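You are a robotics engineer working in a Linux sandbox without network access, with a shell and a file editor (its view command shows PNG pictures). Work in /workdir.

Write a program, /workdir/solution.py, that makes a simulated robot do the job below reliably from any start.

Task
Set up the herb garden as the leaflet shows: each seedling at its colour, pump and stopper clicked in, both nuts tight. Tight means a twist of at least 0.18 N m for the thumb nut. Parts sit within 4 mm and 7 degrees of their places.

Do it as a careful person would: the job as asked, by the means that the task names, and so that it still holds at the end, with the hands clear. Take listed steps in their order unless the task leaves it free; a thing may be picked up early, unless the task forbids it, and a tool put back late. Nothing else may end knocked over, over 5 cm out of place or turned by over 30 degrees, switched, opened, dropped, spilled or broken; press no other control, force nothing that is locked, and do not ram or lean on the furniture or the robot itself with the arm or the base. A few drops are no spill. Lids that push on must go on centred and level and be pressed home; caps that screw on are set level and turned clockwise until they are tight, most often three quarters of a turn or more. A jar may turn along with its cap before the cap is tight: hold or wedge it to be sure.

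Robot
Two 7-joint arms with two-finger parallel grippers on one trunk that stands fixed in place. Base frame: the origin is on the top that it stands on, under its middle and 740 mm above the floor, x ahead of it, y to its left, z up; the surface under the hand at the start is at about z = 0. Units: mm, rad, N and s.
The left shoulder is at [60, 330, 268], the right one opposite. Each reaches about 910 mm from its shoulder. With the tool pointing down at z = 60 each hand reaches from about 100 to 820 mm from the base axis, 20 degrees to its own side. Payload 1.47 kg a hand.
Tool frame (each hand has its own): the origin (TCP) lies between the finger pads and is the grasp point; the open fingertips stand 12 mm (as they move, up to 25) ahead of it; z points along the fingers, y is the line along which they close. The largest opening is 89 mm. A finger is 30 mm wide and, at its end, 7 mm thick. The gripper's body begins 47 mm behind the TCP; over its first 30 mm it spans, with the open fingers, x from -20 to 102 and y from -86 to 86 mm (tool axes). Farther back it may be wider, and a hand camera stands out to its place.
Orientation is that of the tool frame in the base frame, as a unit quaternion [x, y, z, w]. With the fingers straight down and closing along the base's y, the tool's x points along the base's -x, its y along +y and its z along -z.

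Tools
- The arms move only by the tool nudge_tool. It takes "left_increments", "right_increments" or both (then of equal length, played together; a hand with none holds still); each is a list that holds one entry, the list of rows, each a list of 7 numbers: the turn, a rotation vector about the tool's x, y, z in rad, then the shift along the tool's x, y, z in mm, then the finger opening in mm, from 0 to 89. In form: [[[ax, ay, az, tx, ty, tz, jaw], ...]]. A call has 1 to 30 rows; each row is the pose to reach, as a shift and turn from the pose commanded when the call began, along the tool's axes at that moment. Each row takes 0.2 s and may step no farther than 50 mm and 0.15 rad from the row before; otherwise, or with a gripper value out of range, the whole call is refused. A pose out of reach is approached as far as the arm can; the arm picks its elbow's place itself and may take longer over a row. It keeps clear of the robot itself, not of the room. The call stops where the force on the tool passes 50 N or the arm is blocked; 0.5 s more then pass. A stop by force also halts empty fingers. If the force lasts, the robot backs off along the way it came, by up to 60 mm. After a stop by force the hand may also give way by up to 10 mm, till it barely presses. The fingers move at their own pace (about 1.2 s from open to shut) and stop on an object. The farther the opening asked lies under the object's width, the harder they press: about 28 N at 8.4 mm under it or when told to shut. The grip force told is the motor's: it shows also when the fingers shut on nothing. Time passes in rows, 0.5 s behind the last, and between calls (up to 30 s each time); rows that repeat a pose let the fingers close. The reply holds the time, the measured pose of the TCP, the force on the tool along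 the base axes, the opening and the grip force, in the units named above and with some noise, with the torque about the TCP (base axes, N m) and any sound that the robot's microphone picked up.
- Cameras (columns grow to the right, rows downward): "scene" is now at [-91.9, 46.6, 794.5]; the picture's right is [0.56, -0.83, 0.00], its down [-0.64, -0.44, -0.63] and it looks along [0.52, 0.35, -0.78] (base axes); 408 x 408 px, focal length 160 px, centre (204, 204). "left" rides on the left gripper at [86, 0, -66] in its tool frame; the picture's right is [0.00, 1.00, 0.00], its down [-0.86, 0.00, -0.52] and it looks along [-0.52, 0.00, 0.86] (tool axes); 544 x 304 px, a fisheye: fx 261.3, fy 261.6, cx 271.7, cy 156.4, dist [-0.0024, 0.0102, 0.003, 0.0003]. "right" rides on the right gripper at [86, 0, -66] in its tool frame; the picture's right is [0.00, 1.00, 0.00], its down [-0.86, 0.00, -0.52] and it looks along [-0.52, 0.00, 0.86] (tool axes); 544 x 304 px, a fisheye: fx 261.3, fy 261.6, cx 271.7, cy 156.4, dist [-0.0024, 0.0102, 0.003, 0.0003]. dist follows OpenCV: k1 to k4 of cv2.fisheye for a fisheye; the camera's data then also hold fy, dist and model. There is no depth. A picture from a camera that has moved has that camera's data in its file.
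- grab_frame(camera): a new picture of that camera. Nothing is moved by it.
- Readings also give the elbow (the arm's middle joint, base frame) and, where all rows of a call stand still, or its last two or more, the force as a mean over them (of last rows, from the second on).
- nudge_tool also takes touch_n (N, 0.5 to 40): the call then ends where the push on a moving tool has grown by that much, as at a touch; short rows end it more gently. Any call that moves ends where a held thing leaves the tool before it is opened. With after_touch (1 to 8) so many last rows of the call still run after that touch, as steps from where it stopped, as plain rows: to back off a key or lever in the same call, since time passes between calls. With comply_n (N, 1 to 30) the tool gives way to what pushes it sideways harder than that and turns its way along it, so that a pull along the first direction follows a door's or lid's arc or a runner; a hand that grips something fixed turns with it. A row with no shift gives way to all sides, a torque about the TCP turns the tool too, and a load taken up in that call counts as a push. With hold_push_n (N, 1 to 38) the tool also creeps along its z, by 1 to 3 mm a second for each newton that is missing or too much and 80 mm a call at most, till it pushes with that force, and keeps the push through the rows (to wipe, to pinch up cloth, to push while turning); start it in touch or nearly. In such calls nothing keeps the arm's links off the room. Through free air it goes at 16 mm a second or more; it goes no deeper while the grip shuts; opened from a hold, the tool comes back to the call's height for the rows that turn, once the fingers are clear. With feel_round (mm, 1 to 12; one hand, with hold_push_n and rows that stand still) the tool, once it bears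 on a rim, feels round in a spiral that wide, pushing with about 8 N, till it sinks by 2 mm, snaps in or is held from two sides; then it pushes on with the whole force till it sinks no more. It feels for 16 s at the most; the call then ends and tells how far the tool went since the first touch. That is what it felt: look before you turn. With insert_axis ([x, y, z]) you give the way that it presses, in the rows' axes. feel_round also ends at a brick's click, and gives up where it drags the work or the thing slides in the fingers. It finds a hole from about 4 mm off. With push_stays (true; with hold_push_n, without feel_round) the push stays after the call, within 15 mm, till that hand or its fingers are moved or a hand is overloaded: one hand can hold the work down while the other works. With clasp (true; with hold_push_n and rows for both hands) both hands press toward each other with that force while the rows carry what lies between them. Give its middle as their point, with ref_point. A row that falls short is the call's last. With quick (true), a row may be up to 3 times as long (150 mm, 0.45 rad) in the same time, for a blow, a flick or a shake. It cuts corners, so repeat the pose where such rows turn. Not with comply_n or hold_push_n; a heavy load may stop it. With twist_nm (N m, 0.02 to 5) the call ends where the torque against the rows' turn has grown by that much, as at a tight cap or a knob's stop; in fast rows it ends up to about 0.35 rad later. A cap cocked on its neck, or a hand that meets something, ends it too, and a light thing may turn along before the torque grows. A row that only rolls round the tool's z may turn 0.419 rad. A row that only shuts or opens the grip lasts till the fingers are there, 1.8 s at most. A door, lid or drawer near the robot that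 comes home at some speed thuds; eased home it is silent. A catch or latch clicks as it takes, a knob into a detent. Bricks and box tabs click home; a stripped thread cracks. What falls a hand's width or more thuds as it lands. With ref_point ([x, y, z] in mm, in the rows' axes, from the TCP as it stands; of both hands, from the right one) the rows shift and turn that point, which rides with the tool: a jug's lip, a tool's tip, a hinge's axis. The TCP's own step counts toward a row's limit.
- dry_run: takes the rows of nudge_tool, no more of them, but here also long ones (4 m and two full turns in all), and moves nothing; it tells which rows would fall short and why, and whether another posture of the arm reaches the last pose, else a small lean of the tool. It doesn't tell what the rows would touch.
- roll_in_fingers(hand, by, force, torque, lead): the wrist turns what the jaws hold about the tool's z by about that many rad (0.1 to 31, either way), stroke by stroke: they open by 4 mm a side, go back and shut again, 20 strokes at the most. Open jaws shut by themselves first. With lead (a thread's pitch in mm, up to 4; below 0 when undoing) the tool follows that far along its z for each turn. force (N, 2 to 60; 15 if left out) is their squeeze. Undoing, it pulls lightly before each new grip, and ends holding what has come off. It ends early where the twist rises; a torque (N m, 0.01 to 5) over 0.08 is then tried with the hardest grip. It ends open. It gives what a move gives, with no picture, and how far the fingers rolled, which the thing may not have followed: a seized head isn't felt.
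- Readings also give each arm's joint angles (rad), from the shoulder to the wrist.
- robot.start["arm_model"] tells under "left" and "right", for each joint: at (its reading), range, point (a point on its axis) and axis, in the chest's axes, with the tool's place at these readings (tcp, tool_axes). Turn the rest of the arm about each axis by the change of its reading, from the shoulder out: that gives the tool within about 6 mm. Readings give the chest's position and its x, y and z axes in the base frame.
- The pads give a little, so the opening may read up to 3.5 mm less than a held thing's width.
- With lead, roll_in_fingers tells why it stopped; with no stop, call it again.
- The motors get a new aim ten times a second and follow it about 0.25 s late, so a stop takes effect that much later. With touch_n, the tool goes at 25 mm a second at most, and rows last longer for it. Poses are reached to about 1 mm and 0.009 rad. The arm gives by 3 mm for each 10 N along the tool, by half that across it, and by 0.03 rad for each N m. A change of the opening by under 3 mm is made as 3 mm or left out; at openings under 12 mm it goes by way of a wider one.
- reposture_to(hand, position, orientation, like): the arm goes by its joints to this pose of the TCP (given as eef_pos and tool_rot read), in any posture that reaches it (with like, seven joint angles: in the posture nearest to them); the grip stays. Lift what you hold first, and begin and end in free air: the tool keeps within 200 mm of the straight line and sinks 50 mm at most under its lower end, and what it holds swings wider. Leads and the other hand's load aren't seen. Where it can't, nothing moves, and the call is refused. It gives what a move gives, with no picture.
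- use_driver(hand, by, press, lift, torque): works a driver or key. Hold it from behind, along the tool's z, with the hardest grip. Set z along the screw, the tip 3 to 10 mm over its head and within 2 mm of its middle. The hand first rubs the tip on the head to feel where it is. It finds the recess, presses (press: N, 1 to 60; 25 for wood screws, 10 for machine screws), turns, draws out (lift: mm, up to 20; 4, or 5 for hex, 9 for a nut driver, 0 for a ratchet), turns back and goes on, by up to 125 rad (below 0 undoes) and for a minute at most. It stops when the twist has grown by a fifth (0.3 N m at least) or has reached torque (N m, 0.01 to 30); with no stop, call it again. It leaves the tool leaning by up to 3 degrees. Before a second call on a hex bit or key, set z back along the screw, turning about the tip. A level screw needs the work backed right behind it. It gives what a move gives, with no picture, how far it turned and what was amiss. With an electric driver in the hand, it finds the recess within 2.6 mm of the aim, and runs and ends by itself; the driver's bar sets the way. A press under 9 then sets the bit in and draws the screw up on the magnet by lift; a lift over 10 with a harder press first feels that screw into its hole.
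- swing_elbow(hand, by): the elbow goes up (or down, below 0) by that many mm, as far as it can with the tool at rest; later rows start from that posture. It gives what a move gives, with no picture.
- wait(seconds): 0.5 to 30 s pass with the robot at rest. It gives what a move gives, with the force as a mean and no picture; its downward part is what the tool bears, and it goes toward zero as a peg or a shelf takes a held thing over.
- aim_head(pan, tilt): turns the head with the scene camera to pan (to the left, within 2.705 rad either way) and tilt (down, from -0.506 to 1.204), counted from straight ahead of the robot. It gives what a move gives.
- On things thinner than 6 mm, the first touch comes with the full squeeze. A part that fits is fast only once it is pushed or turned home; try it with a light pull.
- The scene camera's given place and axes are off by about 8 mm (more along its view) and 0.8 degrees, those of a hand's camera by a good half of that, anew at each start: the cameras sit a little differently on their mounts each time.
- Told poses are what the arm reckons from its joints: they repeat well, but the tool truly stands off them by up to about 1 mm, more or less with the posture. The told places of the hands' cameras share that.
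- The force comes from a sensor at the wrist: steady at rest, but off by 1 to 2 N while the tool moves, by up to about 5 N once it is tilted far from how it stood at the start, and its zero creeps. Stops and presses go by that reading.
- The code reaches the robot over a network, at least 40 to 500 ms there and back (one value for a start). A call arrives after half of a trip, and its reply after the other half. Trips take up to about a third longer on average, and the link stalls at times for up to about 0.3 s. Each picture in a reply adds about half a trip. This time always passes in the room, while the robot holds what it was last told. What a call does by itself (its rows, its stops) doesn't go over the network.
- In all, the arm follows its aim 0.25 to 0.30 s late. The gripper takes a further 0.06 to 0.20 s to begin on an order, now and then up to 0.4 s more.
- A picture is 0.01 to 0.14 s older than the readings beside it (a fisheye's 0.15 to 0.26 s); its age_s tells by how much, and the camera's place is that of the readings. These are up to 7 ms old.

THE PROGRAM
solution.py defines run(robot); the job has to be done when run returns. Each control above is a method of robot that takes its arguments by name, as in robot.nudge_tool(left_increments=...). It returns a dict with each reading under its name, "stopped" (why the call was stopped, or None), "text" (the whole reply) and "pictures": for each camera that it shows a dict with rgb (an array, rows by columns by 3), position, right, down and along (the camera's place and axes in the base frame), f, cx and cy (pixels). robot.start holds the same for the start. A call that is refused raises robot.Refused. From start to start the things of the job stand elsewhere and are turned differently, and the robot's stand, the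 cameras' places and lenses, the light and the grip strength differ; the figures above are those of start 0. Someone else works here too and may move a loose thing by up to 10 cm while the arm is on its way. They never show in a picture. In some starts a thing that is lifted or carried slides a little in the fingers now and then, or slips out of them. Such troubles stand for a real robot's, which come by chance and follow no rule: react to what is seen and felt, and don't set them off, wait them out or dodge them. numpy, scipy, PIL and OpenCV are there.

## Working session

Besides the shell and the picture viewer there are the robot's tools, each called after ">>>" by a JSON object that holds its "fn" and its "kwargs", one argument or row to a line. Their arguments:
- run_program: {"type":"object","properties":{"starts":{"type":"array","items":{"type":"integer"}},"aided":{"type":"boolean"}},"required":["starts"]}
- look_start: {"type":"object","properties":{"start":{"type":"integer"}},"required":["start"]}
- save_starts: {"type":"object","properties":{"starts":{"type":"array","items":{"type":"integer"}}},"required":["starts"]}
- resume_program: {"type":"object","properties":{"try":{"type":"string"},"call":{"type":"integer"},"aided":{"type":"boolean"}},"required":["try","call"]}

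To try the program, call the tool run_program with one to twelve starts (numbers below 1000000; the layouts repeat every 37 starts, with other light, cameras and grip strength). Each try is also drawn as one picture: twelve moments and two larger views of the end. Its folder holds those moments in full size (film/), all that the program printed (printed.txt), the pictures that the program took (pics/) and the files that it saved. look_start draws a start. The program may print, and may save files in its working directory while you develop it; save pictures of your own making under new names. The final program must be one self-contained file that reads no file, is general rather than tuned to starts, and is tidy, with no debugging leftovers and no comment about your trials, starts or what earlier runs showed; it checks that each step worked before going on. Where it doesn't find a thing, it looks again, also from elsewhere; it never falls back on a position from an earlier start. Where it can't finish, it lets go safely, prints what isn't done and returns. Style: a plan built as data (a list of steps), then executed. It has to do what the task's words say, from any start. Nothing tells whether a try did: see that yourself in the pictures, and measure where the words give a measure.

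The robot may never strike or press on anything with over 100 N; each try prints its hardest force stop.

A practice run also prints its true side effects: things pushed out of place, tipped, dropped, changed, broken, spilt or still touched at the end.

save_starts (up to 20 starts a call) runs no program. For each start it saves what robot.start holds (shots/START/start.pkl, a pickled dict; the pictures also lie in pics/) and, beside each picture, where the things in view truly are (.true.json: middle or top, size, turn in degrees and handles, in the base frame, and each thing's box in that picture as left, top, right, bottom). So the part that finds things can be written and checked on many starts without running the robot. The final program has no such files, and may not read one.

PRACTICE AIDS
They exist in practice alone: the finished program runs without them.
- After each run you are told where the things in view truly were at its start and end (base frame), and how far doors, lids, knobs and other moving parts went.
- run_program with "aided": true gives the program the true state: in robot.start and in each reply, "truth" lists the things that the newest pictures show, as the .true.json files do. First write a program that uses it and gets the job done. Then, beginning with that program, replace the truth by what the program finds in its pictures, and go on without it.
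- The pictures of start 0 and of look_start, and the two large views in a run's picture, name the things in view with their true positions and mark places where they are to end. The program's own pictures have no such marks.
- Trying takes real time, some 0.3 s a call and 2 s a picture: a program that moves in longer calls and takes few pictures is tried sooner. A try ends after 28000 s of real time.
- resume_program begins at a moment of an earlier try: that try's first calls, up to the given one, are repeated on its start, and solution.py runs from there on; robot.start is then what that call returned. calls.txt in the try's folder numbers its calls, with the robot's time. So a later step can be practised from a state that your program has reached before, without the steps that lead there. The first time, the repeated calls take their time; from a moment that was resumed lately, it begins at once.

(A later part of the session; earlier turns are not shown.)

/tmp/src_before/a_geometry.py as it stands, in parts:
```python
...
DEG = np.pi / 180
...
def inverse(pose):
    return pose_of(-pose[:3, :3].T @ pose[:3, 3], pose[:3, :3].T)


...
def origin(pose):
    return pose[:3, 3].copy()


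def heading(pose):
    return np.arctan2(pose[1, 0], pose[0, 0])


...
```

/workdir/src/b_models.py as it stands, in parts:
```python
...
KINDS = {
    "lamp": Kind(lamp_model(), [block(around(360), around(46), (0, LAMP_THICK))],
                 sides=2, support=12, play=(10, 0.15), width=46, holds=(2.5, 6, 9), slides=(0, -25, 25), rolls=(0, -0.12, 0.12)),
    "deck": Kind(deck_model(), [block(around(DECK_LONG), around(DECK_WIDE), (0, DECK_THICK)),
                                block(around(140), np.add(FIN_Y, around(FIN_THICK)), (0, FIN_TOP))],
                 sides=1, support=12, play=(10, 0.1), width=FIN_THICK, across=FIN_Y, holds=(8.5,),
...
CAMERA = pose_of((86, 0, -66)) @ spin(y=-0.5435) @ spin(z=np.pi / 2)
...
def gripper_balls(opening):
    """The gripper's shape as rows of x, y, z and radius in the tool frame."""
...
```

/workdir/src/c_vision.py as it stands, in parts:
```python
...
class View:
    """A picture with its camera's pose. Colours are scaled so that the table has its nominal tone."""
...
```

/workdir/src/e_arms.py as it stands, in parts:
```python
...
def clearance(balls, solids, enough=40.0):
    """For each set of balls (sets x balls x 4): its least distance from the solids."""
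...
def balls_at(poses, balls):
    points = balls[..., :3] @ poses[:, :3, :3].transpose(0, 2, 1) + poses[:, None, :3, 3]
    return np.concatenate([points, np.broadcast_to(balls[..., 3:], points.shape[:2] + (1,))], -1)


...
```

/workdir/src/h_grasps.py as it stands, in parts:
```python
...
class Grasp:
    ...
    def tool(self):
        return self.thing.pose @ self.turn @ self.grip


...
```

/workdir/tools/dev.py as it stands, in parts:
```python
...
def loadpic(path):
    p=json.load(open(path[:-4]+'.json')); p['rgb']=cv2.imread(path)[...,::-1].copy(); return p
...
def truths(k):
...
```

View /workdir/pics/m.png

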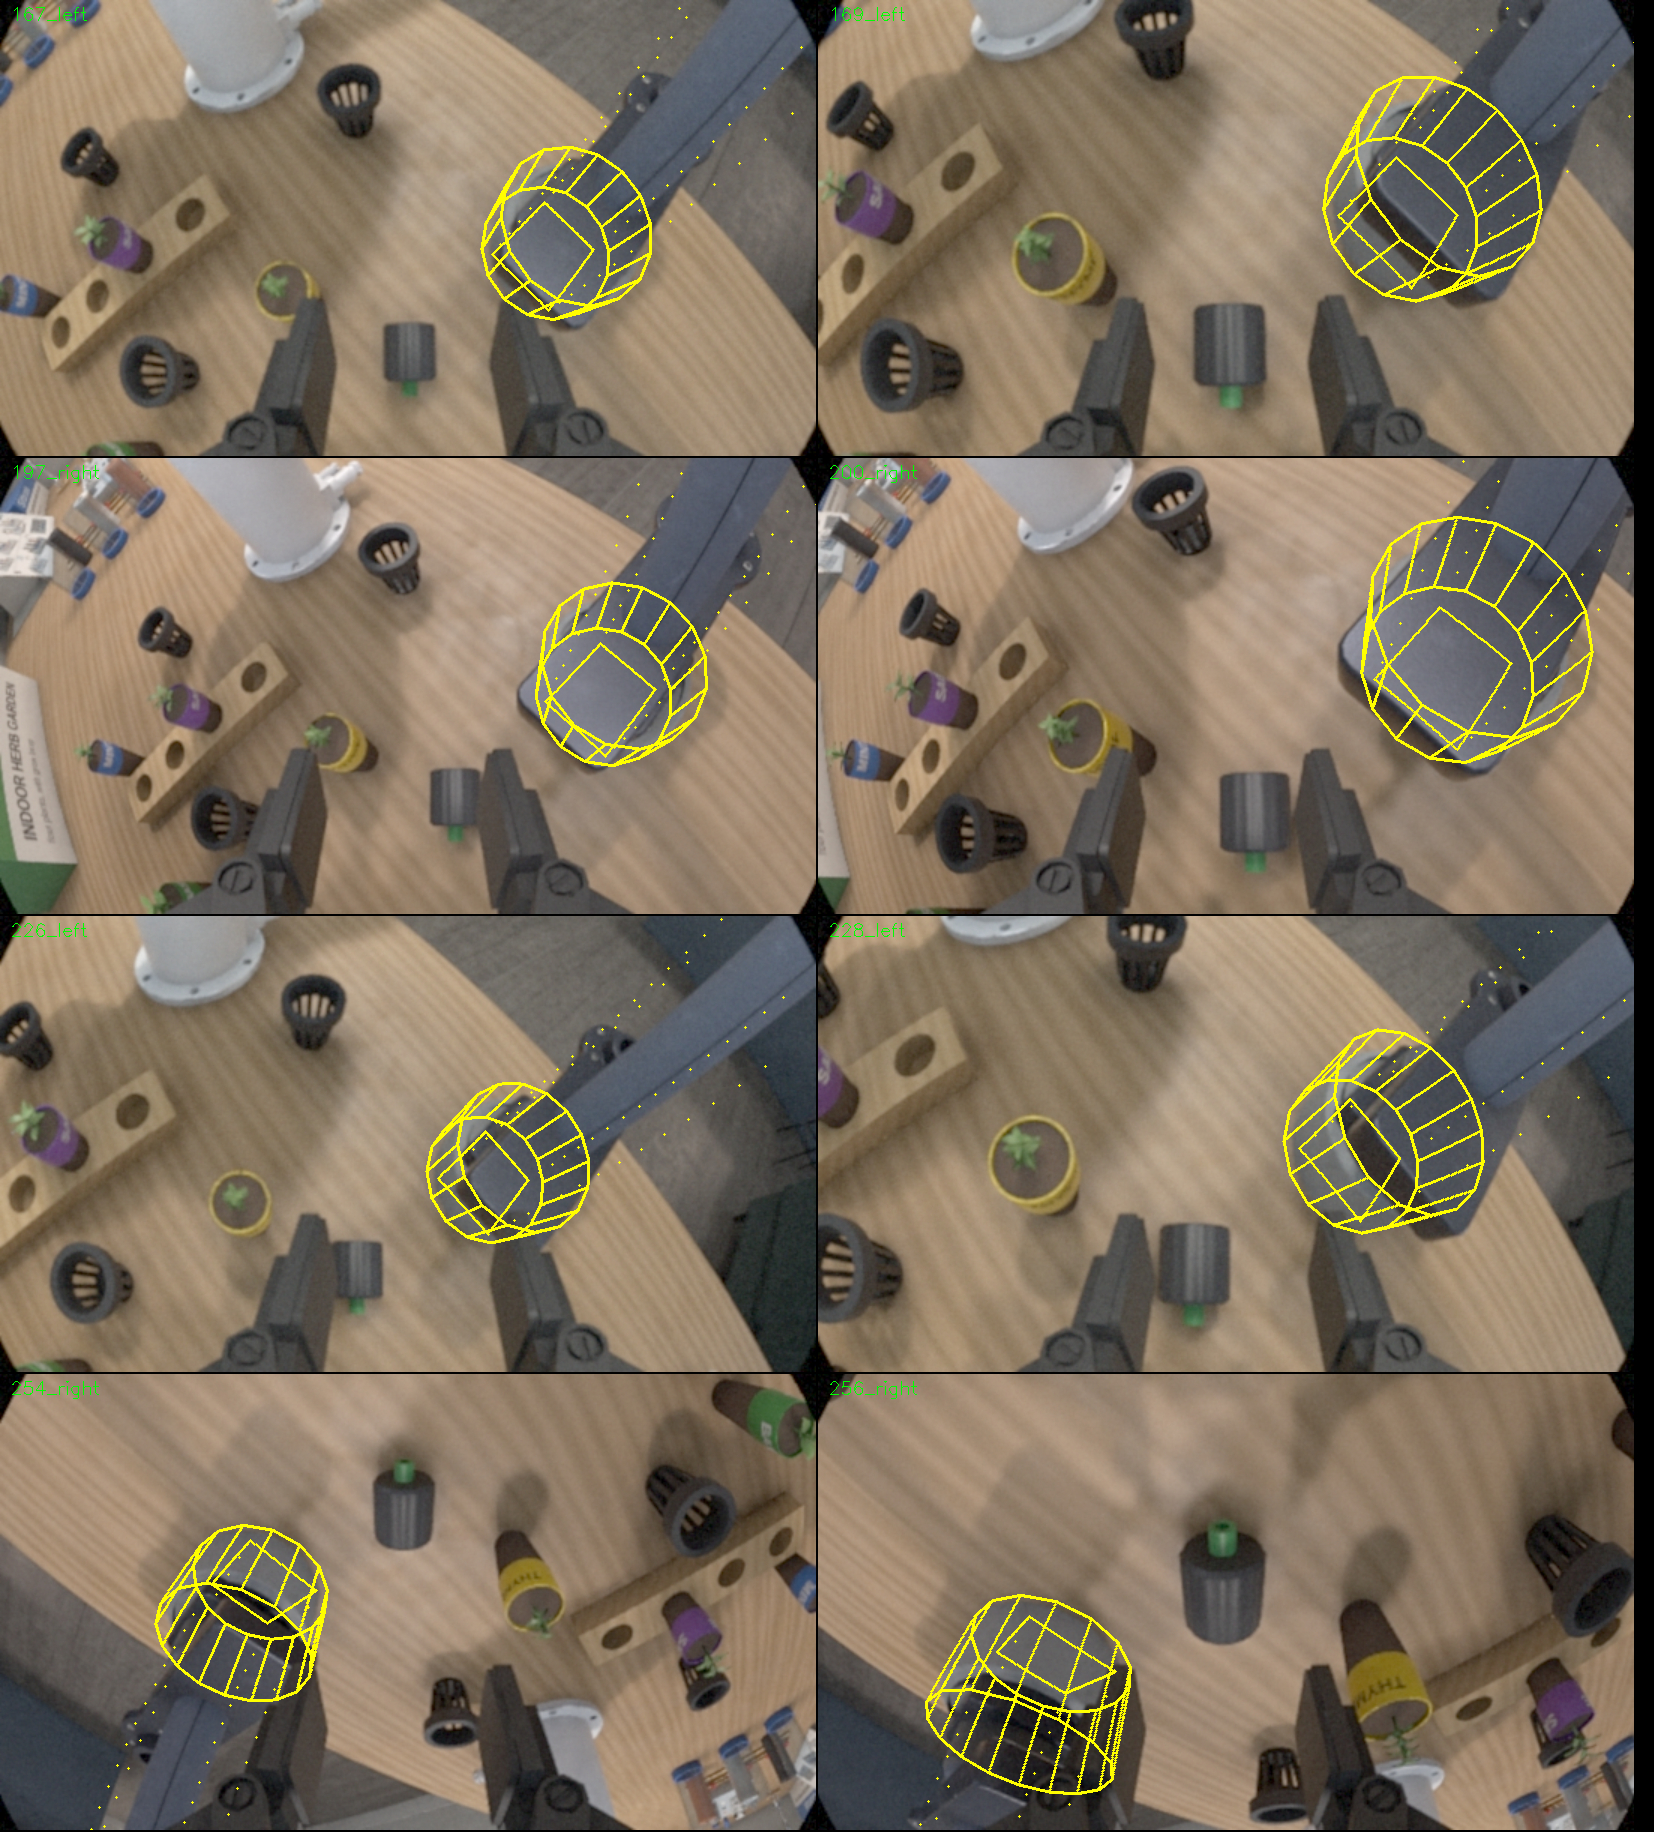

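```bash
cd /workdir; cat > /tmp/touch.py <<'E'
exec(open('/workdir/tools/dev.py').read())
r='039_start1028'
def V(n):
    return View(loadpic(f'/workdir/runs/{r}/pics/{n}.png'))
T=truths(1028)
import inspect
for k,P,t in T: print(k,origin(P),round(heading(P)/DEG))
for n,at in [('169_left',(138,-12,41)),('200_right',(131,-14,36)),('228_left',(142,-16,36))]:
    v=V(n); tool=v.told@inverse(CAMERA); tool[:3,3]=at
    for op in (50,70):
        G=gripper_balls(op); B=balls_at(tool[None],G)[0]
        for k,P,t in T:
            sol=[p.moved(P) if hasattr(p,'moved') else None for p in KINDS[k].hull]
            loc=balls_at(inverse(P)[None],B)
            d=np.array([clearance(loc[:,i:i+1],KINDS[k].hull)[0] for i in range(len(B))]) if clearance(loc,KINDS[k].hull)[0]<30 else None
            if d is not None: i=d.argmin(); print(n,op,k,d[i].round(1),'tool pt',G[i],'at',B[i,:3])
E
python3 /tmp/touch.py; cat src/h_grasps.py
```

```text
tank [255. 232.   0.] -82
deck [261. 504.  14.] -4
basket [120.  157.    0.5] -168
basil [334. -94.   0.] 108
basket [ 266.  -124.     0.5] 31
thyme [156. -95.  -0.] 5
basket [  32.  -185.     0.5] 90
mint [ 354. -263.    0.] 66
basket [ 235.  -336.     0.5] 1
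sage [ 235. -212.    4.] -95
post [286. 658.   6.] -129
post [336. 618.   6.] -129
lamp [391. 184.  14.] -89
pump [115.31 -36.82  17.  ] -133
nut [334.  -14.    0.5] 87
nut [ 444.  -110.     0.5] -44
169_left 50 tank 1.5 tool pt [ -58.      0.   -106.67    0.  ] at [219.85  74.12  66.02]
169_left 50 thyme 27.9 tool pt [ 15.   -32.3   22.75   0.  ] at [142.78 -53.86  37.64]
169_left 50 pump 8.1 tool pt [-15.   -25.    22.75   0.  ] at [150.88 -34.71  14.81]
169_left 70 tank 1.5 tool pt [ -58.      0.   -106.67    0.  ] at [219.85  74.12  66.02]
169_left 70 thyme 20.2 tool pt [ 15.   -42.3   20.03   0.  ] at [151.46 -59.24  39.4 ]
169_left 70 pump 17.5 tool pt [-15.   -35.    20.03   0.  ] at [159.56 -40.1   16.57]
200_right 50 tank 2.7 tool pt [ -58.  -16. -119.    0.] at [225.16  73.58  71.28]
200_right 50 thyme 28.1 tool pt [ 15.   -32.3   22.75   0.  ] at [135.31 -55.71  41.27]
200_right 50 pump 7.4 tool pt [-15.    25.    16.09   0.  ] at [115.82  -3.07   8.45]
200_right 70 tank 2.7 tool pt [ -58.  -16. -119.    0.] at [225.16  73.58  71.28]
200_right 70 thyme 20.8 tool pt [ 15.   -42.3   20.03   0.  ] at [143.4  -60.59  45.55]
200_right 70 pump 17.4 tool pt [-15.    35.    20.03   0.  ] at [107.24   1.     3.42]
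228_left 50 tank 1.8 tool pt [ -58.   16. -119.    0.] at [222.9   83.96  71.26]
228_left 50 thyme 25.2 tool pt [ 15.   -32.3   22.75   0.  ] at [146.34 -56.52  24.79]
228_left 50 pump 7.9 tool pt [-7.5  25.   16.09  0.  ] at [116.07  -2.53  26.71]
228_left 70 tank 1.8 tool pt [ -58.   16. -119.    0.] at [222.9   83.96  71.26]
228_left 70 thyme 18.5 tool pt [ 15.   -42.3   20.03   0.  ] at [155.23 -61.78  23.98]
228_left 70 pump 17.9 tool pt [-7.5  35.   20.03  0.  ] at [106.41   2.17  26.77]
# ---------------------------------------------------------------- choosing grasps

PITCHES = np.arange(-60, 61, 10) * DEG
PAD_BACK, FINGER_HALF = 11.0, 15.0
APPROACH_GAP, RELEASE_GAP, TABLE_GAP = 16.0, 9.0, 3.0
AWKWARD = 6.5
SHUT, SHOVE_GAP = 4.0, 16.0


@functools.cache
def grips(kind):
    """The tool's poses in a part's frame in which it can hold the part, and how awkward each is."""
    x, y, z = carry(kind.rest, (0, kind.across, kind.waist))
    poses, costs = [], []
    for (rank, hold), slide, roll, pitch, yaw in itertools.product(enumerate(kind.holds), kind.slides, kind.rolls, PITCHES,
                                                                   (0, np.pi) if kind.facets == 1 else (0,)):
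        pads = (x + slide, y, max(z, hold + PAD_BACK * np.cos(pitch) + FINGER_HALF * abs(np.sin(pitch))))
        tool = tool_down(pads, yaw, pitch) @ spin(x=roll) @ shift(z=PAD_BACK - finger_tips(kind.width))
        poses.append(inverse(kind.rest) @ tool)
        costs.append((0.3 * rank + abs(slide) / 25) * (2.5 if kind.tilt else 1) + 10 * abs(roll))
    poses, costs = np.array(poses), np.array(costs)
    fits = clearance(balls_at(poses, gripper_balls(round(kind.width + APPROACH_GAP))), kind.hull) > 1
    return poses[fits], costs[fits]


def squared(kind, held):
    """A part's pose in the tool frame once the closing fingers have turned and centred it."""
    pads = shift(z=finger_tips(kind.width) - PAD_BACK)
    held = pads @ spin(*np.cross(held[:3, 1], (0, np.sign(held[1, 1]), 0))) @ inverse(pads) @ held
    return shift(y=-carry(held, (0, kind.across, 0))[1]) @ held


def strain(bench, hand, poses, opening, rise, without, load=None):
    """How awkward tool poses are for a hand that comes down from rise above them; infinite if impossible.

    load holds the balls of what the hand brings along, where it is to end.
    """
    arm, flat = hand.arm, poses.reshape(-1, 4, 4)
    sideways, slant = np.abs(flat[:, 2, 1]), np.arccos(np.clip(-flat[:, 2, 2], -1, 1))
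    costs = 4 * sideways + 2 * slant ** 2 + slant / 2
    left = np.flatnonzero((norm(flat[:, :2, 3] - arm.base[:2]) < 880) & (slant < 1.15) & (sideways < 0.5))
    for setback in hand.setbacks:
        gaps = np.sum(((flat - setback)[:, :3] / (0.9, 0.9, 0.9, 70)) ** 2, (1, 2))
        costs += 2 * np.exp(-gaps) + 2 * np.exp(-12 * gaps)
    solids, body = bench.solids(*without), bench.body(hand)
    for height in (0, rise):
        if len(left):
            joints, reached = arm.postures(shift(z=height) @ flat[left], margin=0.07)
            left, joints = left[reached], joints[reached]
        if len(left):
            from_things, from_body = hand.room(joints, solids, body, opening)
            if load is not None:
                from_body = np.minimum(from_body, arm.shoulder_room(joints, load + (0, 0, height, 0)))
            slack = np.minimum(joints - arm.low, arm.high - joints).min(1)
            costs[left] += (2 * np.maximum(1 - from_things / 10, 0) ** 2 + 3 * np.maximum(1 - from_body / 35, 0) ** 2
                            + 2 * np.maximum(1 - slack / 0.45, 0) ** 2 + 4 * (slack < 0.12) + 0.3 * np.abs(joints[:, 4])
                            + 3 * np.maximum(0.7 - np.abs(joints[:, [3, 5]]), 0).sum(1))
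            left = left[(from_things > 0.5) & (from_body > 3)]
    if len(left):
        aloft = flat[left]
        aloft[:, 2, 3] = 260
        costs[left] += 4 * (clearance(balls_at(aloft, gripper_balls(round(opening))), body) < 5)
    result = np.full(len(flat), np.inf)
    result[left] = costs[left]
    return result.reshape(poses.shape[:-2])


def headroom(kind):
    """How far above its grip a hand has a part clear of its fingers and in sight."""
    return kind.top - min(kind.holds) + 32


@dataclass
class Goal:
    """Where a part is to be let go of, coming down from rise above; with upright, by a tool that is not pitched."""
    pose: np.ndarray
    rise: float
    upright: bool = False


@dataclass
class Grasp:
    """A hand, a thing, the turn that stands for the thing's pose and the tool's pose in that turned frame."""
    cost: float
    hand: Hand
    thing: Thing
    turn: np.ndarray
    grip: np.ndarray

    @property
    def tool(self):
        return self.thing.pose @ self.turn @ self.grip


def leaving(bench, hand, thing, pose, held):
    """The cost of picking a thing up from a pose, for each of its turns and each of the grips held."""
    kind = thing.kind
    return strain(bench, hand, pose @ kind.turns[:, None] @ held, kind.width + APPROACH_GAP, headroom(kind), [thing])


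def arriving(bench, hand, thing, goal, held):
    """The same for setting it down at a goal."""
    kind, load = thing.kind, balls_at(goal.pose[None], part_balls(thing.kind))
    costs = strain(bench, hand, goal.pose @ kind.turns[:, None] @ held, kind.width + RELEASE_GAP, goal.rise, [thing], load)
    return costs + np.where(goal.upright & (held[:, 2, 2] > -0.99), np.inf, 0)


def best_grasp(bench, things, goal, hands, stay=0.0):
    """The least awkward way to take one of the things to a goal, if any. stay weighs a turn of the tool."""
    found = []
    for hand, thing in itertools.product(hands, things):
        kind = thing.kind
        held, costs = grips(kind)
        costs = costs + arriving(bench, hand, thing, goal, held).min(0)
        held, costs = held[np.isfinite(costs)], costs[np.isfinite(costs)]
        if len(held):
            likeness = np.einsum("tgab,ab->tg", (thing.pose @ kind.turns[:, None] @ held)[..., :3, :3], hand.pose[:3, :3])
            total = costs + leaving(bench, hand, thing, thing.pose, held) + stay * np.sqrt(np.abs(3 - likeness))
            turn, grip = np.unravel_index(np.argmin(total), total.shape)
            found.append(Grasp(total[turn, grip], hand, thing, kind.turns[turn], held[grip]))
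    return min((grasp for grasp in found if np.isfinite(grasp.cost)), key=lambda grasp: grasp.cost, default=None)


def on_table(kind, spot):
    return Goal(raised(spot, TABLE_GAP), headroom(kind))


def staging(bench, thing, goal):
    """The cost of taking a thing to a goal by way of the table, and where to put it there.

    It is stood upright if that is easy enough, and else laid where it can be stood upright next.
    """
    start, upright, best = thing.pose, KINDS[thing.name], (np.inf, thing, None)
    held, costs = grips(thing.kind)
    exits = [(hand, costs + leaving(bench, hand, thing, start, held).min(0)) for hand in bench.hands]
    exits = [(hand, held[costs < np.inf], costs[costs < np.inf]) for hand, costs in exits if costs.min() < np.inf]
    for kind in [kind for kind in ATTITUDES[thing.name] if kind.tilt <= thing.kind.tilt and exits]:
        found = []
        for spot in bench.free_spots(thing, kind, origin(goal.pose)) if best[0] > 2 * AWKWARD else ():
            first = min(np.min(costs + arriving(bench, hand, thing, on_table(kind, spot), held)) for hand, held, costs in exits)
            if first < np.inf:
                thing.pose = spot
                onward = goal if kind is upright else on_table(upright, standing(thing.middle * (1, 1, 0)))
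                second, thing.pose = best_grasp(bench, [thing], onward, bench.hands), start
                if second:
                    detour = norm(origin(spot) - thing.middle) / 300 + 5 * (kind is not upright)
                    found.append((first + second.cost + detour, thing, on_table(kind, spot)))
            if len(found) >= (6 if kind is upright else 16):
                break
        best = min([best, *found], key=lambda choice: choice[0])
    return best


def takeable(bench, thing, *without):
    """Whether some hand can get at a thing where it is, if other things were gone."""
    kind = thing.kind
    tools = thing.pose @ kind.turns[:, None] @ grips(kind)[0]
    return any(strain(bench, hand, tools, kind.width + APPROACH_GAP, headroom(kind), [thing, *without]).min() < 2 * AWKWARD
               for hand in bench.hands)


def best_shove(bench, thing):
    """A hand, the pose of its shut fingers behind a hemmed-in thing and the shift that pushes it into the open, if any."""
    kind, middle = thing.kind, thing.middle * (1, 1, 0)
    balls, solids, runs = part_balls(kind), bench.solids(thing)[1:] + bench.fixed, np.arange(0, 111, 10)
    tools, pushes, costs = [], [], []
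    for yaw in np.arange(0, 360, 10) * DEG:
        frame = standing(middle, yaw)
        way = frame[:3, 1]
        rooms = clearance(balls_at(np.array([shift(*run * way) @ thing.pose for run in runs]), balls), solids)
        bare = np.array([bench.spots[np.argmin(norm(bench.spots[:, :2] - (middle + run * way)[:2])), 2] for run in runs])
        free = np.minimum.accumulate(rooms) > min(rooms[0], 0) - 2
        gains = np.where(free, np.minimum(rooms - rooms[0], 25) / 4 + np.clip(bare, 0, 50) / 25 - runs / 80, -np.inf)
        best = np.argmax(gains)
        if rooms[best] < rooms[0] + 5:
            continue
        rear = carry(inverse(frame) @ thing.pose, kind.corners)[:, 1].min()
        rolling = abs(way @ np.cross(thing.pose[:3, 2], UP))
        for aside, pitch, flip in itertools.product((0, -5, 5, -10, 10), PITCHES[1:-1], (0, np.pi)):
            pads = (aside, rear - SHOVE_GAP, 3 + PAD_BACK * np.cos(pitch) + FINGER_HALF * abs(np.sin(pitch)))
            tools.append(frame @ tool_down(pads, flip, pitch) @ shift(z=PAD_BACK - finger_tips(SHUT)))
            pushes.append((runs[best] + SHOVE_GAP / 2) * way)
            costs.append(3 * rolling + abs(aside) / 5 - gains[best])
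    found = []
    for hand in bench.hands if tools else ():
        total = costs + strain(bench, hand, np.array(tools), SHUT, headroom(kind), [])
        for share in (0.5, 1):
            moved = np.array([shift(*share * push) @ tool for tool, push in zip(tools, pushes)])
            total += strain(bench, hand, moved, SHUT, headroom(kind), [thing]) / 4
        found.append((total.min(), hand, tools[np.argmin(total)], pushes[np.argmin(total)]))
    cost, *shove = min(found, key=lambda choice: choice[0], default=(np.inf,))
    return shove if cost < np.inf else None
```

```bash
cd /workdir; wc -l src/*.py; cat src/g_*.py
```

```text
   187 src/a_geometry.py
   278 src/b_models.py
   280 src/c_vision.py
   225 src/d_finding.py
   118 src/e_arms.py
   290 src/f_rig.py
   256 src/g_bench.py
   192 src/h_grasps.py
   215 src/i_job.py
   266 src/j_steps.py
  2307 total
# ---------------------------------------------------------------- the two hands at the table

PARKING = ((150, 540, 410), (90, 250, 560), (40, 250, 560), (0, 230, 560), (-35, 230, 560))
TALLEST, ELBOW_ROOM = 270, 270
MOUNT_PLAY = np.array([4, 4, 7, 0.008, 0.008, 0.008])


class Bench:
    """Moves the hands about the table and keeps track of what stands on it."""

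    def __init__(self, robot):
        self.link = Link(robot)
        self.hands = [Hand(self.link, side) for side in ("left", "right")]
        self.things = [Thing(name) for name, kind in KINDS.items() for _ in range(kind.count)]
        pictures = robot.start["pictures"]
        scene = View(pictures["scene"], gains=white_balance(pictures["scene"]))
        self.wall = find_wall([scene] + [hand.view(pictures[hand.side]) for hand in self.hands])
        self.middle = carry(inverse(self.wall), scene.onto(scene.centre, 0.0))[1]
        self.area = (-840, -40), (self.middle - 720, self.middle + 800)
        self.explored, self.clutter = False, [block(around(6000), around(6000), (0, TALLEST))]
        self.doubts, self.spots = [], np.zeros((0, 3))
        self.fixed = HEAD_POLE + [solid for hand in self.hands for solid in hand.arm.column()]
        self.parking = {hand: self.parking_posture(hand) for hand in self.hands}

    def named(self, name):
        return [thing for thing in self.things if thing.name == name]

    def other(self, hand):
        return self.hands[hand is self.hands[0]]

    def resting(self, *without):
        carried = [hand.load for hand in self.hands]
        return [thing for thing in self.things if thing.pose is not None and thing not in (*without, *carried)]

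    def solids(self, *without):
        return [TABLE_TOP, block((-25, 500), around(6000), (0, 2000), pose=self.wall), *self.clutter,
                *(piece.placed(thing.pose) for thing in self.resting(*without) for piece in thing.kind.hull)]

    def scenery(self, point, *without):
        """The things that may stand before or behind a point in a close picture."""
        near = [thing for thing in self.resting(*without) if norm(thing.middle[:2] - point[:2]) < thing.kind.reach + 200]
        robot = [solid for solid in self.fixed if solid.distance(point) < 250]
        return [(robot, np.eye(4))] * bool(robot) + [(thing.kind.model, thing.pose) for thing in near]

    def relocate(self, thing, pose):
        """Notes that a thing has moved, and with it all that is fitted together with it."""
        motion = pose @ np.linalg.inv(thing.pose)
        for member in self.things:
            if member.root is thing.root:
                member.pose = motion @ member.pose

    def free_spots(self, thing, kind, towards):
        """Poses for a thing on the bare table in the attitude of a kind, well apart and the handiest first."""
        spots = self.spots[self.spots[:, 2] > min(kind.reach + 30, 110)] * (1, 1, 0)
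        detour = norm(spots - thing.middle) + 0.5 * norm(spots - towards) + 2 * np.maximum(norm(spots) - 500, 0)
        balls, solids, chosen = part_balls(kind), self.solids(thing)[1:], []
        for spot in spots[np.argsort(detour)]:
            if len(chosen) < 30 and all(norm(spot - other) > 60 for other in chosen):
                poses = np.array([standing(spot, yaw) @ kind.rest for yaw in kind.headings(np.pi / 4)])
                clear = poses[clearance(balls_at(poses, balls), solids + HEAD_POLE) > 30]
                chosen += [spot] * bool(len(clear))
                yield from clear

    def body(self, hand, parked=True):
        """The rest of the robot, as it stands or as it will once the other hand is parked."""
        other = self.other(hand)
        return HEAD_POLE + other.solids(self.parking[other] if parked else other.joints)

    def parking_posture(self, hand):
        """A posture as far from the other arm's work as an arm can swing to without nearing the wall."""
        arm, outward = hand.arm, np.sign(hand.arm.base[1]) * DEG
        for bearing, radius, height in PARKING:
            sweep = np.linspace(arm.bearing(origin(hand.pose)), bearing * outward, 12)
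            way = arm.base + np.c_[np.cos(sweep), np.sin(sweep), 0 * sweep] * np.r_[[200] * 11, radius][:, None]
            if carry(inverse(self.wall), way)[:, 0].max() < -170:
                break
        return arm.postures([tool_down(way[-1] + height * UP, bearing * outward + np.pi)])[0][0]

    def park(self, hand):
        pose = hand.arm.poses(self.parking[hand][None])[0]
        if norm(origin(hand.pose) - origin(pose)) > 10:
            hand.go(pose, self.solids(), self.body(hand, parked=False))

    def travel(self, hand, goal):
        """Brings a hand to a pose by a clear way, with the other hand parked."""
        self.park(self.other(hand))
        hand.go(goal, self.solids(), self.body(hand))

    def sight(self, camera, points, solids=()):
        """How well a hand's camera in a pose would show each of the points, from 0 to 1."""
        local = carry(inverse(camera), points)
        distance = norm(local)
        across, down = (unit(local[:, :2]) * np.arccos(local[:, 2:] / distance[:, None])).T
        seen = (np.abs(across) < 0.9) & (np.abs(down) < 0.52) & ((down < 0.1) | (np.abs(across) < 0.25))
        if solids:
            seen[seen] = first_hits(solids, origin(camera), points[seen] - origin(camera))[0] > 1
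        return seen * np.minimum(520 / distance, 1) ** 2

    def blinds(self, hand, joints):
        """What may stand between a hand's camera and the table."""
        upright = [piece.placed(thing.pose) for thing in self.resting() if thing.name in BY_THE_WALL for piece in thing.kind.hull]
        return upright + self.fixed + hand.arm.links(joints)

    def vantages(self, hands, points, weights, aims, distance, used):
        """Hands and clear poses by how much they show of the weighted points, unlike the views used so far."""
        turns = np.array([tool_down((0, 0, 0), yaw * DEG, pitch * DEG) for pitch in (-31, -15, 0) for yaw in range(0, 360, 20)])
        offsets = -distance * (turns @ CAMERA)[:, :3, 2] - (turns @ CAMERA)[:, :3, 3]
        poses = np.array([shift(*(aim + offset)) @ turn for aim in aims for offset, turn in zip(offsets, turns)])
        choices = []
        for hand in hands:
            near = poses[(norm(poses[:, :2, 3] - hand.arm.base[:2]) < 760) & (poses[:, 0, 3] > -150)]
            if not len(near):
                continue
            joints, reached = hand.arm.postures(near, margin=0.25)
            idle = bool(used) and used[-1].mount is not hand.mount
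            for pose, posture in zip(near[reached], joints[reached]):
                novelty = min([2, *(norm(turn_between(view.tool, pose)) + norm(origin(view.tool) - origin(pose)) / 300
                                    for view in used)])
                appeal = novelty / (1 + 0.15 * idle + 0.05 * np.abs(posture - hand.joints).max() + 0.1 * abs(posture[4]))
                choices.append((appeal * self.sight(pose @ CAMERA, points) @ weights, appeal, hand, pose, posture))
        solids, bodies, checked = self.solids(), {hand: self.body(hand) for hand in hands}, []
        for hope, appeal, hand, pose, posture in sorted(choices, key=lambda choice: -choice[0])[:300]:
            while checked and checked[-1][0] >= hope:
                yield checked.pop()[1:]
            if hope > 0 and min(hand.room(posture[None], solids, bodies[hand], 89))[0] > 30:
                gain = appeal * self.sight(pose @ CAMERA, points, self.blinds(hand, posture)) @ weights
                checked = sorted([*checked, (gain, hand, pose)], key=lambda choice: choice[0])
        yield from (choice[1:] for choice in reversed(checked))

    def snapshot(self, hands, points, weights, aims, distance, views):
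        """Adds a picture from the best vantage that a hand can get to, and returns that hand."""
        for hand, pose in itertools.islice(self.vantages(hands, points, weights, aims, distance, views), 8):
            with contextlib.suppress(NoWay):
                self.travel(hand, pose)
                views.append(hand.look())
                return hand
        return None

    def views_of(self, hand, thing, distances):
        """Pictures of a thing from different sides, as many as the hand can get."""
        points, views = carry(thing.pose, thing.kind.corners), []
        aims = [carry(thing.pose, (share * thing.kind.reach, 0, thing.kind.height)) for share in (0, -0.5, 0.5)]
        for distance in distances:
            self.snapshot([hand], points, np.ones(len(points)), aims, distance, views)
        return views

    def survey(self, focus=None):
        """Looks over the table, first round a focus if there is one, till the things without a pose are found."""
        lost = [thing for thing in self.things if thing.pose is None or not self.explored]
        points, aims = (level_grid(self.wall, *self.area, cell).reshape(-1, 3) for cell in (50, 190))
        unseen, views, before = np.ones(len(points)), [], []
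        if focus is not None:
            aims = np.vstack([aims, focus * (1, 1, 0)])

        def trust(point):
            if self.explored and any(solid.distance(point) < 0 for solid in self.clutter):
                return 0.0
            aside = abs(carry(inverse(self.wall), point)[1] - self.middle - 100) if focus is None else 2 * norm(point - focus)
            return 0.4 ** sum(norm((point - doubt)[:2]) < 25 for doubt in self.doubts) / (1 + (aside / 700) ** 4)

        for radius, looks in zip((110, 200, 400, 1000, 2000), (6 if focus is None else 2, 3, 3, 4, 4)):
            wanted = 1 if focus is None else np.exp(-0.5 * (norm(points - focus) / radius) ** 2)
            for _ in range(looks):
                if hand := self.snapshot(self.hands, points, unseen * wanted, aims, 520 if focus is None else 420, views):
                    unseen *= 1 - 0.7 * self.sight(views[-1].pose, points, self.blinds(hand, hand.joints))
            for thing in lost:
                thing.pose = None
            chart = Chart(views, self.wall, *self.area, 4.0)
            scores = search(chart, self.things, self.fixed, trust, spilt=self.explored)
            doubtful = self.doubtful(scores, before)
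            if len(scores) == len(lost) and not doubtful:
                break
            before = [(thing.name, thing.middle) for thing in scores]
            points = np.vstack([points, *(carry(thing.pose, (0, 0, thing.kind.height)) for thing in doubtful)])
            unseen = np.append(unseen, [25 * max(0.7 - scores[thing], 0.3 * (thing.name == "post")) for thing in doubtful])
        for thing in lost:
            if thing.pose is None:
                raise GiveUp(f"the {thing.name} was not found")
        if not self.explored:
            self.spots = chart.bare_spots()
            self.fence()
        return views

    def fence(self):
        """Opens the kit's own stretch of the table to the hands. Whatever stands beyond it is only passed over."""
        ys = [carry(inverse(self.wall), thing.middle)[1] for thing in self.things if thing.name not in BY_THE_WALL]
        ends = (-3000, min(ys) - ELBOW_ROOM), (max(ys) + ELBOW_ROOM, 3000)
        self.explored, self.clutter = True, [block((-1000, 0), end, (0, TALLEST), pose=self.wall) for end in ends]

    def doubtful(self, scores, before):
        """The finds that need another look: weak ones not made before, and posts that do not start out in one rack."""
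        posts = [thing for thing in scores if thing.name == "post"]
        apart = not self.explored and not any(norm(a.middle - b.middle) < 100 for a, b in itertools.combinations(posts, 2))
        return [thing for thing, score in scores.items() if apart and thing in posts
                or score < 0.6 and not any(name == thing.name and norm(thing.middle - place) < 25 for name, place in before)]

    def explore(self):
        """Finds everything, and the spots of bare table that are clear of the wooden rests under the parts."""
        views = self.survey()
        for hand in self.hands:
            views += self.calibrate(hand, views)
        for thing in self.things:
            if thing.name not in BY_THE_WALL:
                thing.pose = measure(thing, views, 8, self.scenery(thing.middle, thing), turned=True).pose
            if thing.kind.support:
                footprint = thing.kind.hull[0].placed(standing(origin(thing.pose) * (1, 1, 0) - UP, heading(thing.pose)))
                self.spots[:, 2] = np.minimum(self.spots[:, 2], footprint.distance(self.spots * (1, 1, 0)) - 25)

    def examine(self, thing, slack, spilt=False):
        """Measures a thing closely from several sides and tells how well it showed. If spilt, it may lie any way."""
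        hand = min(self.hands, key=lambda hand: norm(thing.middle - hand.arm.base))
        views = self.views_of(hand, thing, (320, 280, 400) if thing.kind.reach > SMALL else (220, 220, 340))
        if not views:
            return 0.0
        others, place = self.scenery(thing.middle, thing), standing(thing.middle * (1, 1, 0))
        attitudes = [kind for kind in ATTITUDES[thing.name] if spilt and kind is not thing.kind]
        guesses = [thing] + [Thing(thing.name, place @ kind.rest) for kind in attitudes]
        fit = max((measure(guess, views, slack, others, turned=spilt) for guess in guesses), key=lambda fit: fit.quality)
        note("locate", thing, fit)
        if fit.quality > CLEARLY_SEEN:
            self.relocate(thing, fit.pose)
        return fit.quality

    def seek(self, thing):
        """Finds a thing again that is not where it was taken to be, first near there and then anywhere."""
        if (thing.base or thing.askew or thing.kind.reach > SMALL) and self.examine(thing, 25) > CLEARLY_SEEN:
            return
        if thing.base or any(rider.base is thing for rider in self.things):
            raise Trouble(f"the {thing.name} cannot be made out")
        finds, place = [(0.0, thing.pose)], thing.middle * (1, 1, 0)
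        try:
            for focus in (place, place, None, None):
                thing.pose, thing.askew = None, False
                self.survey(focus)
                finds.append((self.examine(thing, 10, spilt=True), thing.pose))
                if finds[-1][0] > CLEARLY_SEEN:
                    break
                self.doubts.append(thing.middle)
        finally:
            thing.pose = max(finds, key=lambda find: find[0])[1]

    def calibrate(self, hand, far_views):
        """Finds how a hand's camera sits on its mount from several views of one thing, and returns those."""
        for thing in [*self.named("tank"), *self.named("deck"), *self.named("lamp"), *self.named("basket")]:
            if norm(thing.middle - hand.arm.base) < 640:
                views = self.views_of(hand, thing, (300, 220, 220, 300))
                if len(views) >= 3:
                    own = views + [view for view in far_views if view.mount is hand.mount]
                    others = self.scenery(thing.middle, thing)
                    thing.pose = measure(thing, own, 10, others, turned=True).pose
                    fit = measure(thing, own, 8, others, MOUNT_PLAY)
                    if fit.quality > CLEARLY_SEEN:
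                        thing.pose = fit.pose
                        return views
                    hand.mount[:] = 0
        return []
```

```bash
cd /workdir; cat tools/ortho.py; ls surveys | wc -l; ls surveys | head -60 | tr '\n' ' '
```

```text
exec(open('/workdir/tools/dev.py').read()); exec(open('/workdir/tools/fake.py').read()); import base64
def firstviews(run,n=9):
    dst=f'/workdir/surveys/first_{run}.pk'
    if not os.path.exists(dst):
        log=pickle.load(open(f'/workdir/runs/{run}/log.pkl','rb')); idx=[i for i,l in enumerate(log) if l[0]=='grab_frame']
        pickle.dump(log[:idx[8]+1],open(dst,'wb'))
    log=pickle.load(open(dst,'rb'))
    for _,kw,r in log:
        for p in r['pictures'].values(): p['rgb']=cv2.imdecode(np.frombuffer(p['rgb'],np.uint8),1)
    k=int(run.split('start')[1]); f=Fake(k%37); f.start=log[0][2]; b=Bench(f)
    poses,mounts,spots=pickle.loads(base64.b64decode(list(eval('{'+open(f'/workdir/runs/{run}/cache.txt').read()+'}').values())[0]))[:3]
    for t,p in zip(b.things,poses): t.pose=p
    b.spots=spots.astype(float); b.fence()
    return b,logviews(log)[:n],log
RUNS={}
for c in sorted(glob.glob('/workdir/runs/0[23]*/cache.txt')):
    run=c.split('/')[-2]
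    if os.path.exists(f'/workdir/runs/{run}/log.pkl'): RUNS[int(run.split('start')[1])%37]=run
if __name__=='__main__':
    ims=[]
    for k in map(int,sys.argv[1:]):
        if k not in RUNS: continue
        b,V,log=firstviews(RUNS[k]); p=log[0][2]['pictures']
        V+=[b.hands[i].view(p[s]) for i,s in enumerate(('left','right'))]+[View(p['scene'],gains=white_balance(p['scene']))]
        G=level_grid(b.wall,(-900,0),(b.middle-1400,b.middle+950),4.0); acc=0; W=1e-9
        for v in V:
            px=v.project(G); w=(v.holds(px)*(v.tones[v.indices(px)]>=0)*(450/norm(G-origin(v.pose)))**8)[...,None]; acc=acc+w*v.sample(px); W=W+w
        im=np.ascontiguousarray((255*(np.clip(acc/W,0,255)/255)**.75).astype(np.uint8)[::-1,::-1,::-1])
        for t in b.things:
            q=carry(inverse(b.wall),t.middle); cv2.circle(im,(int((b.middle+950-q[1])/4),int(-q[0]/4)),2,(0,255,255),-1)
        for h in b.hands:
            q=carry(inverse(b.wall),h.arm.base); cv2.circle(im,(int((b.middle+950-q[1])/4),int(-q[0]/4)),15,(0,0,255),1)
        cv2.putText(im,str(k),(5,20),0,.7,(255,255,255),2); ims.append(im)
    sheet(ims)
62
014_start37.pkl 014_start51.pkl 014_start57.pkl 014_start64.pkl 014_start71.pkl 015_start23.pkl 015_start6.pkl 016_start2.pkl 016_start23.pkl 016_start3.pkl 016_start6.pkl 018_start10.pkl 018_start15.pkl 018_start18.pkl 018_start6.pkl 021_start1.pkl 021_start3.pkl 021_start5.pkl first_021_start3.pk first_021_start5.pk first_022_start1.pk first_022_start18.pk first_022_start6.pk first_024_start11.pk first_024_start13.pk first_024_start8.pk first_026_start0.pk first_026_start17.pk first_026_start2.pk first_027_start21.pk first_027_start23.pk first_029_start25.pk first_029_start27.pk first_029_start29.pk first_030_start31.pk first_030_start33.pk first_032_start34.pk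 first_032_start36.pk first_033_start41.pk first_033_start45.pk first_033_start46.pk first_033_start50.pk first_033_start80.pk known_10_018.pk known_15_018.pk known_18_018.pk known_1_021.pk known_23_015.pk known_23_016.pk known_2_016.pk known_37_014.pk known_3_016.pk known_3_021.pk known_51_014.pk known_57_014.pk known_5_021.pk known_64_014.pk known_6_015.pk known_6_016.pk known_6_018.pk 
```

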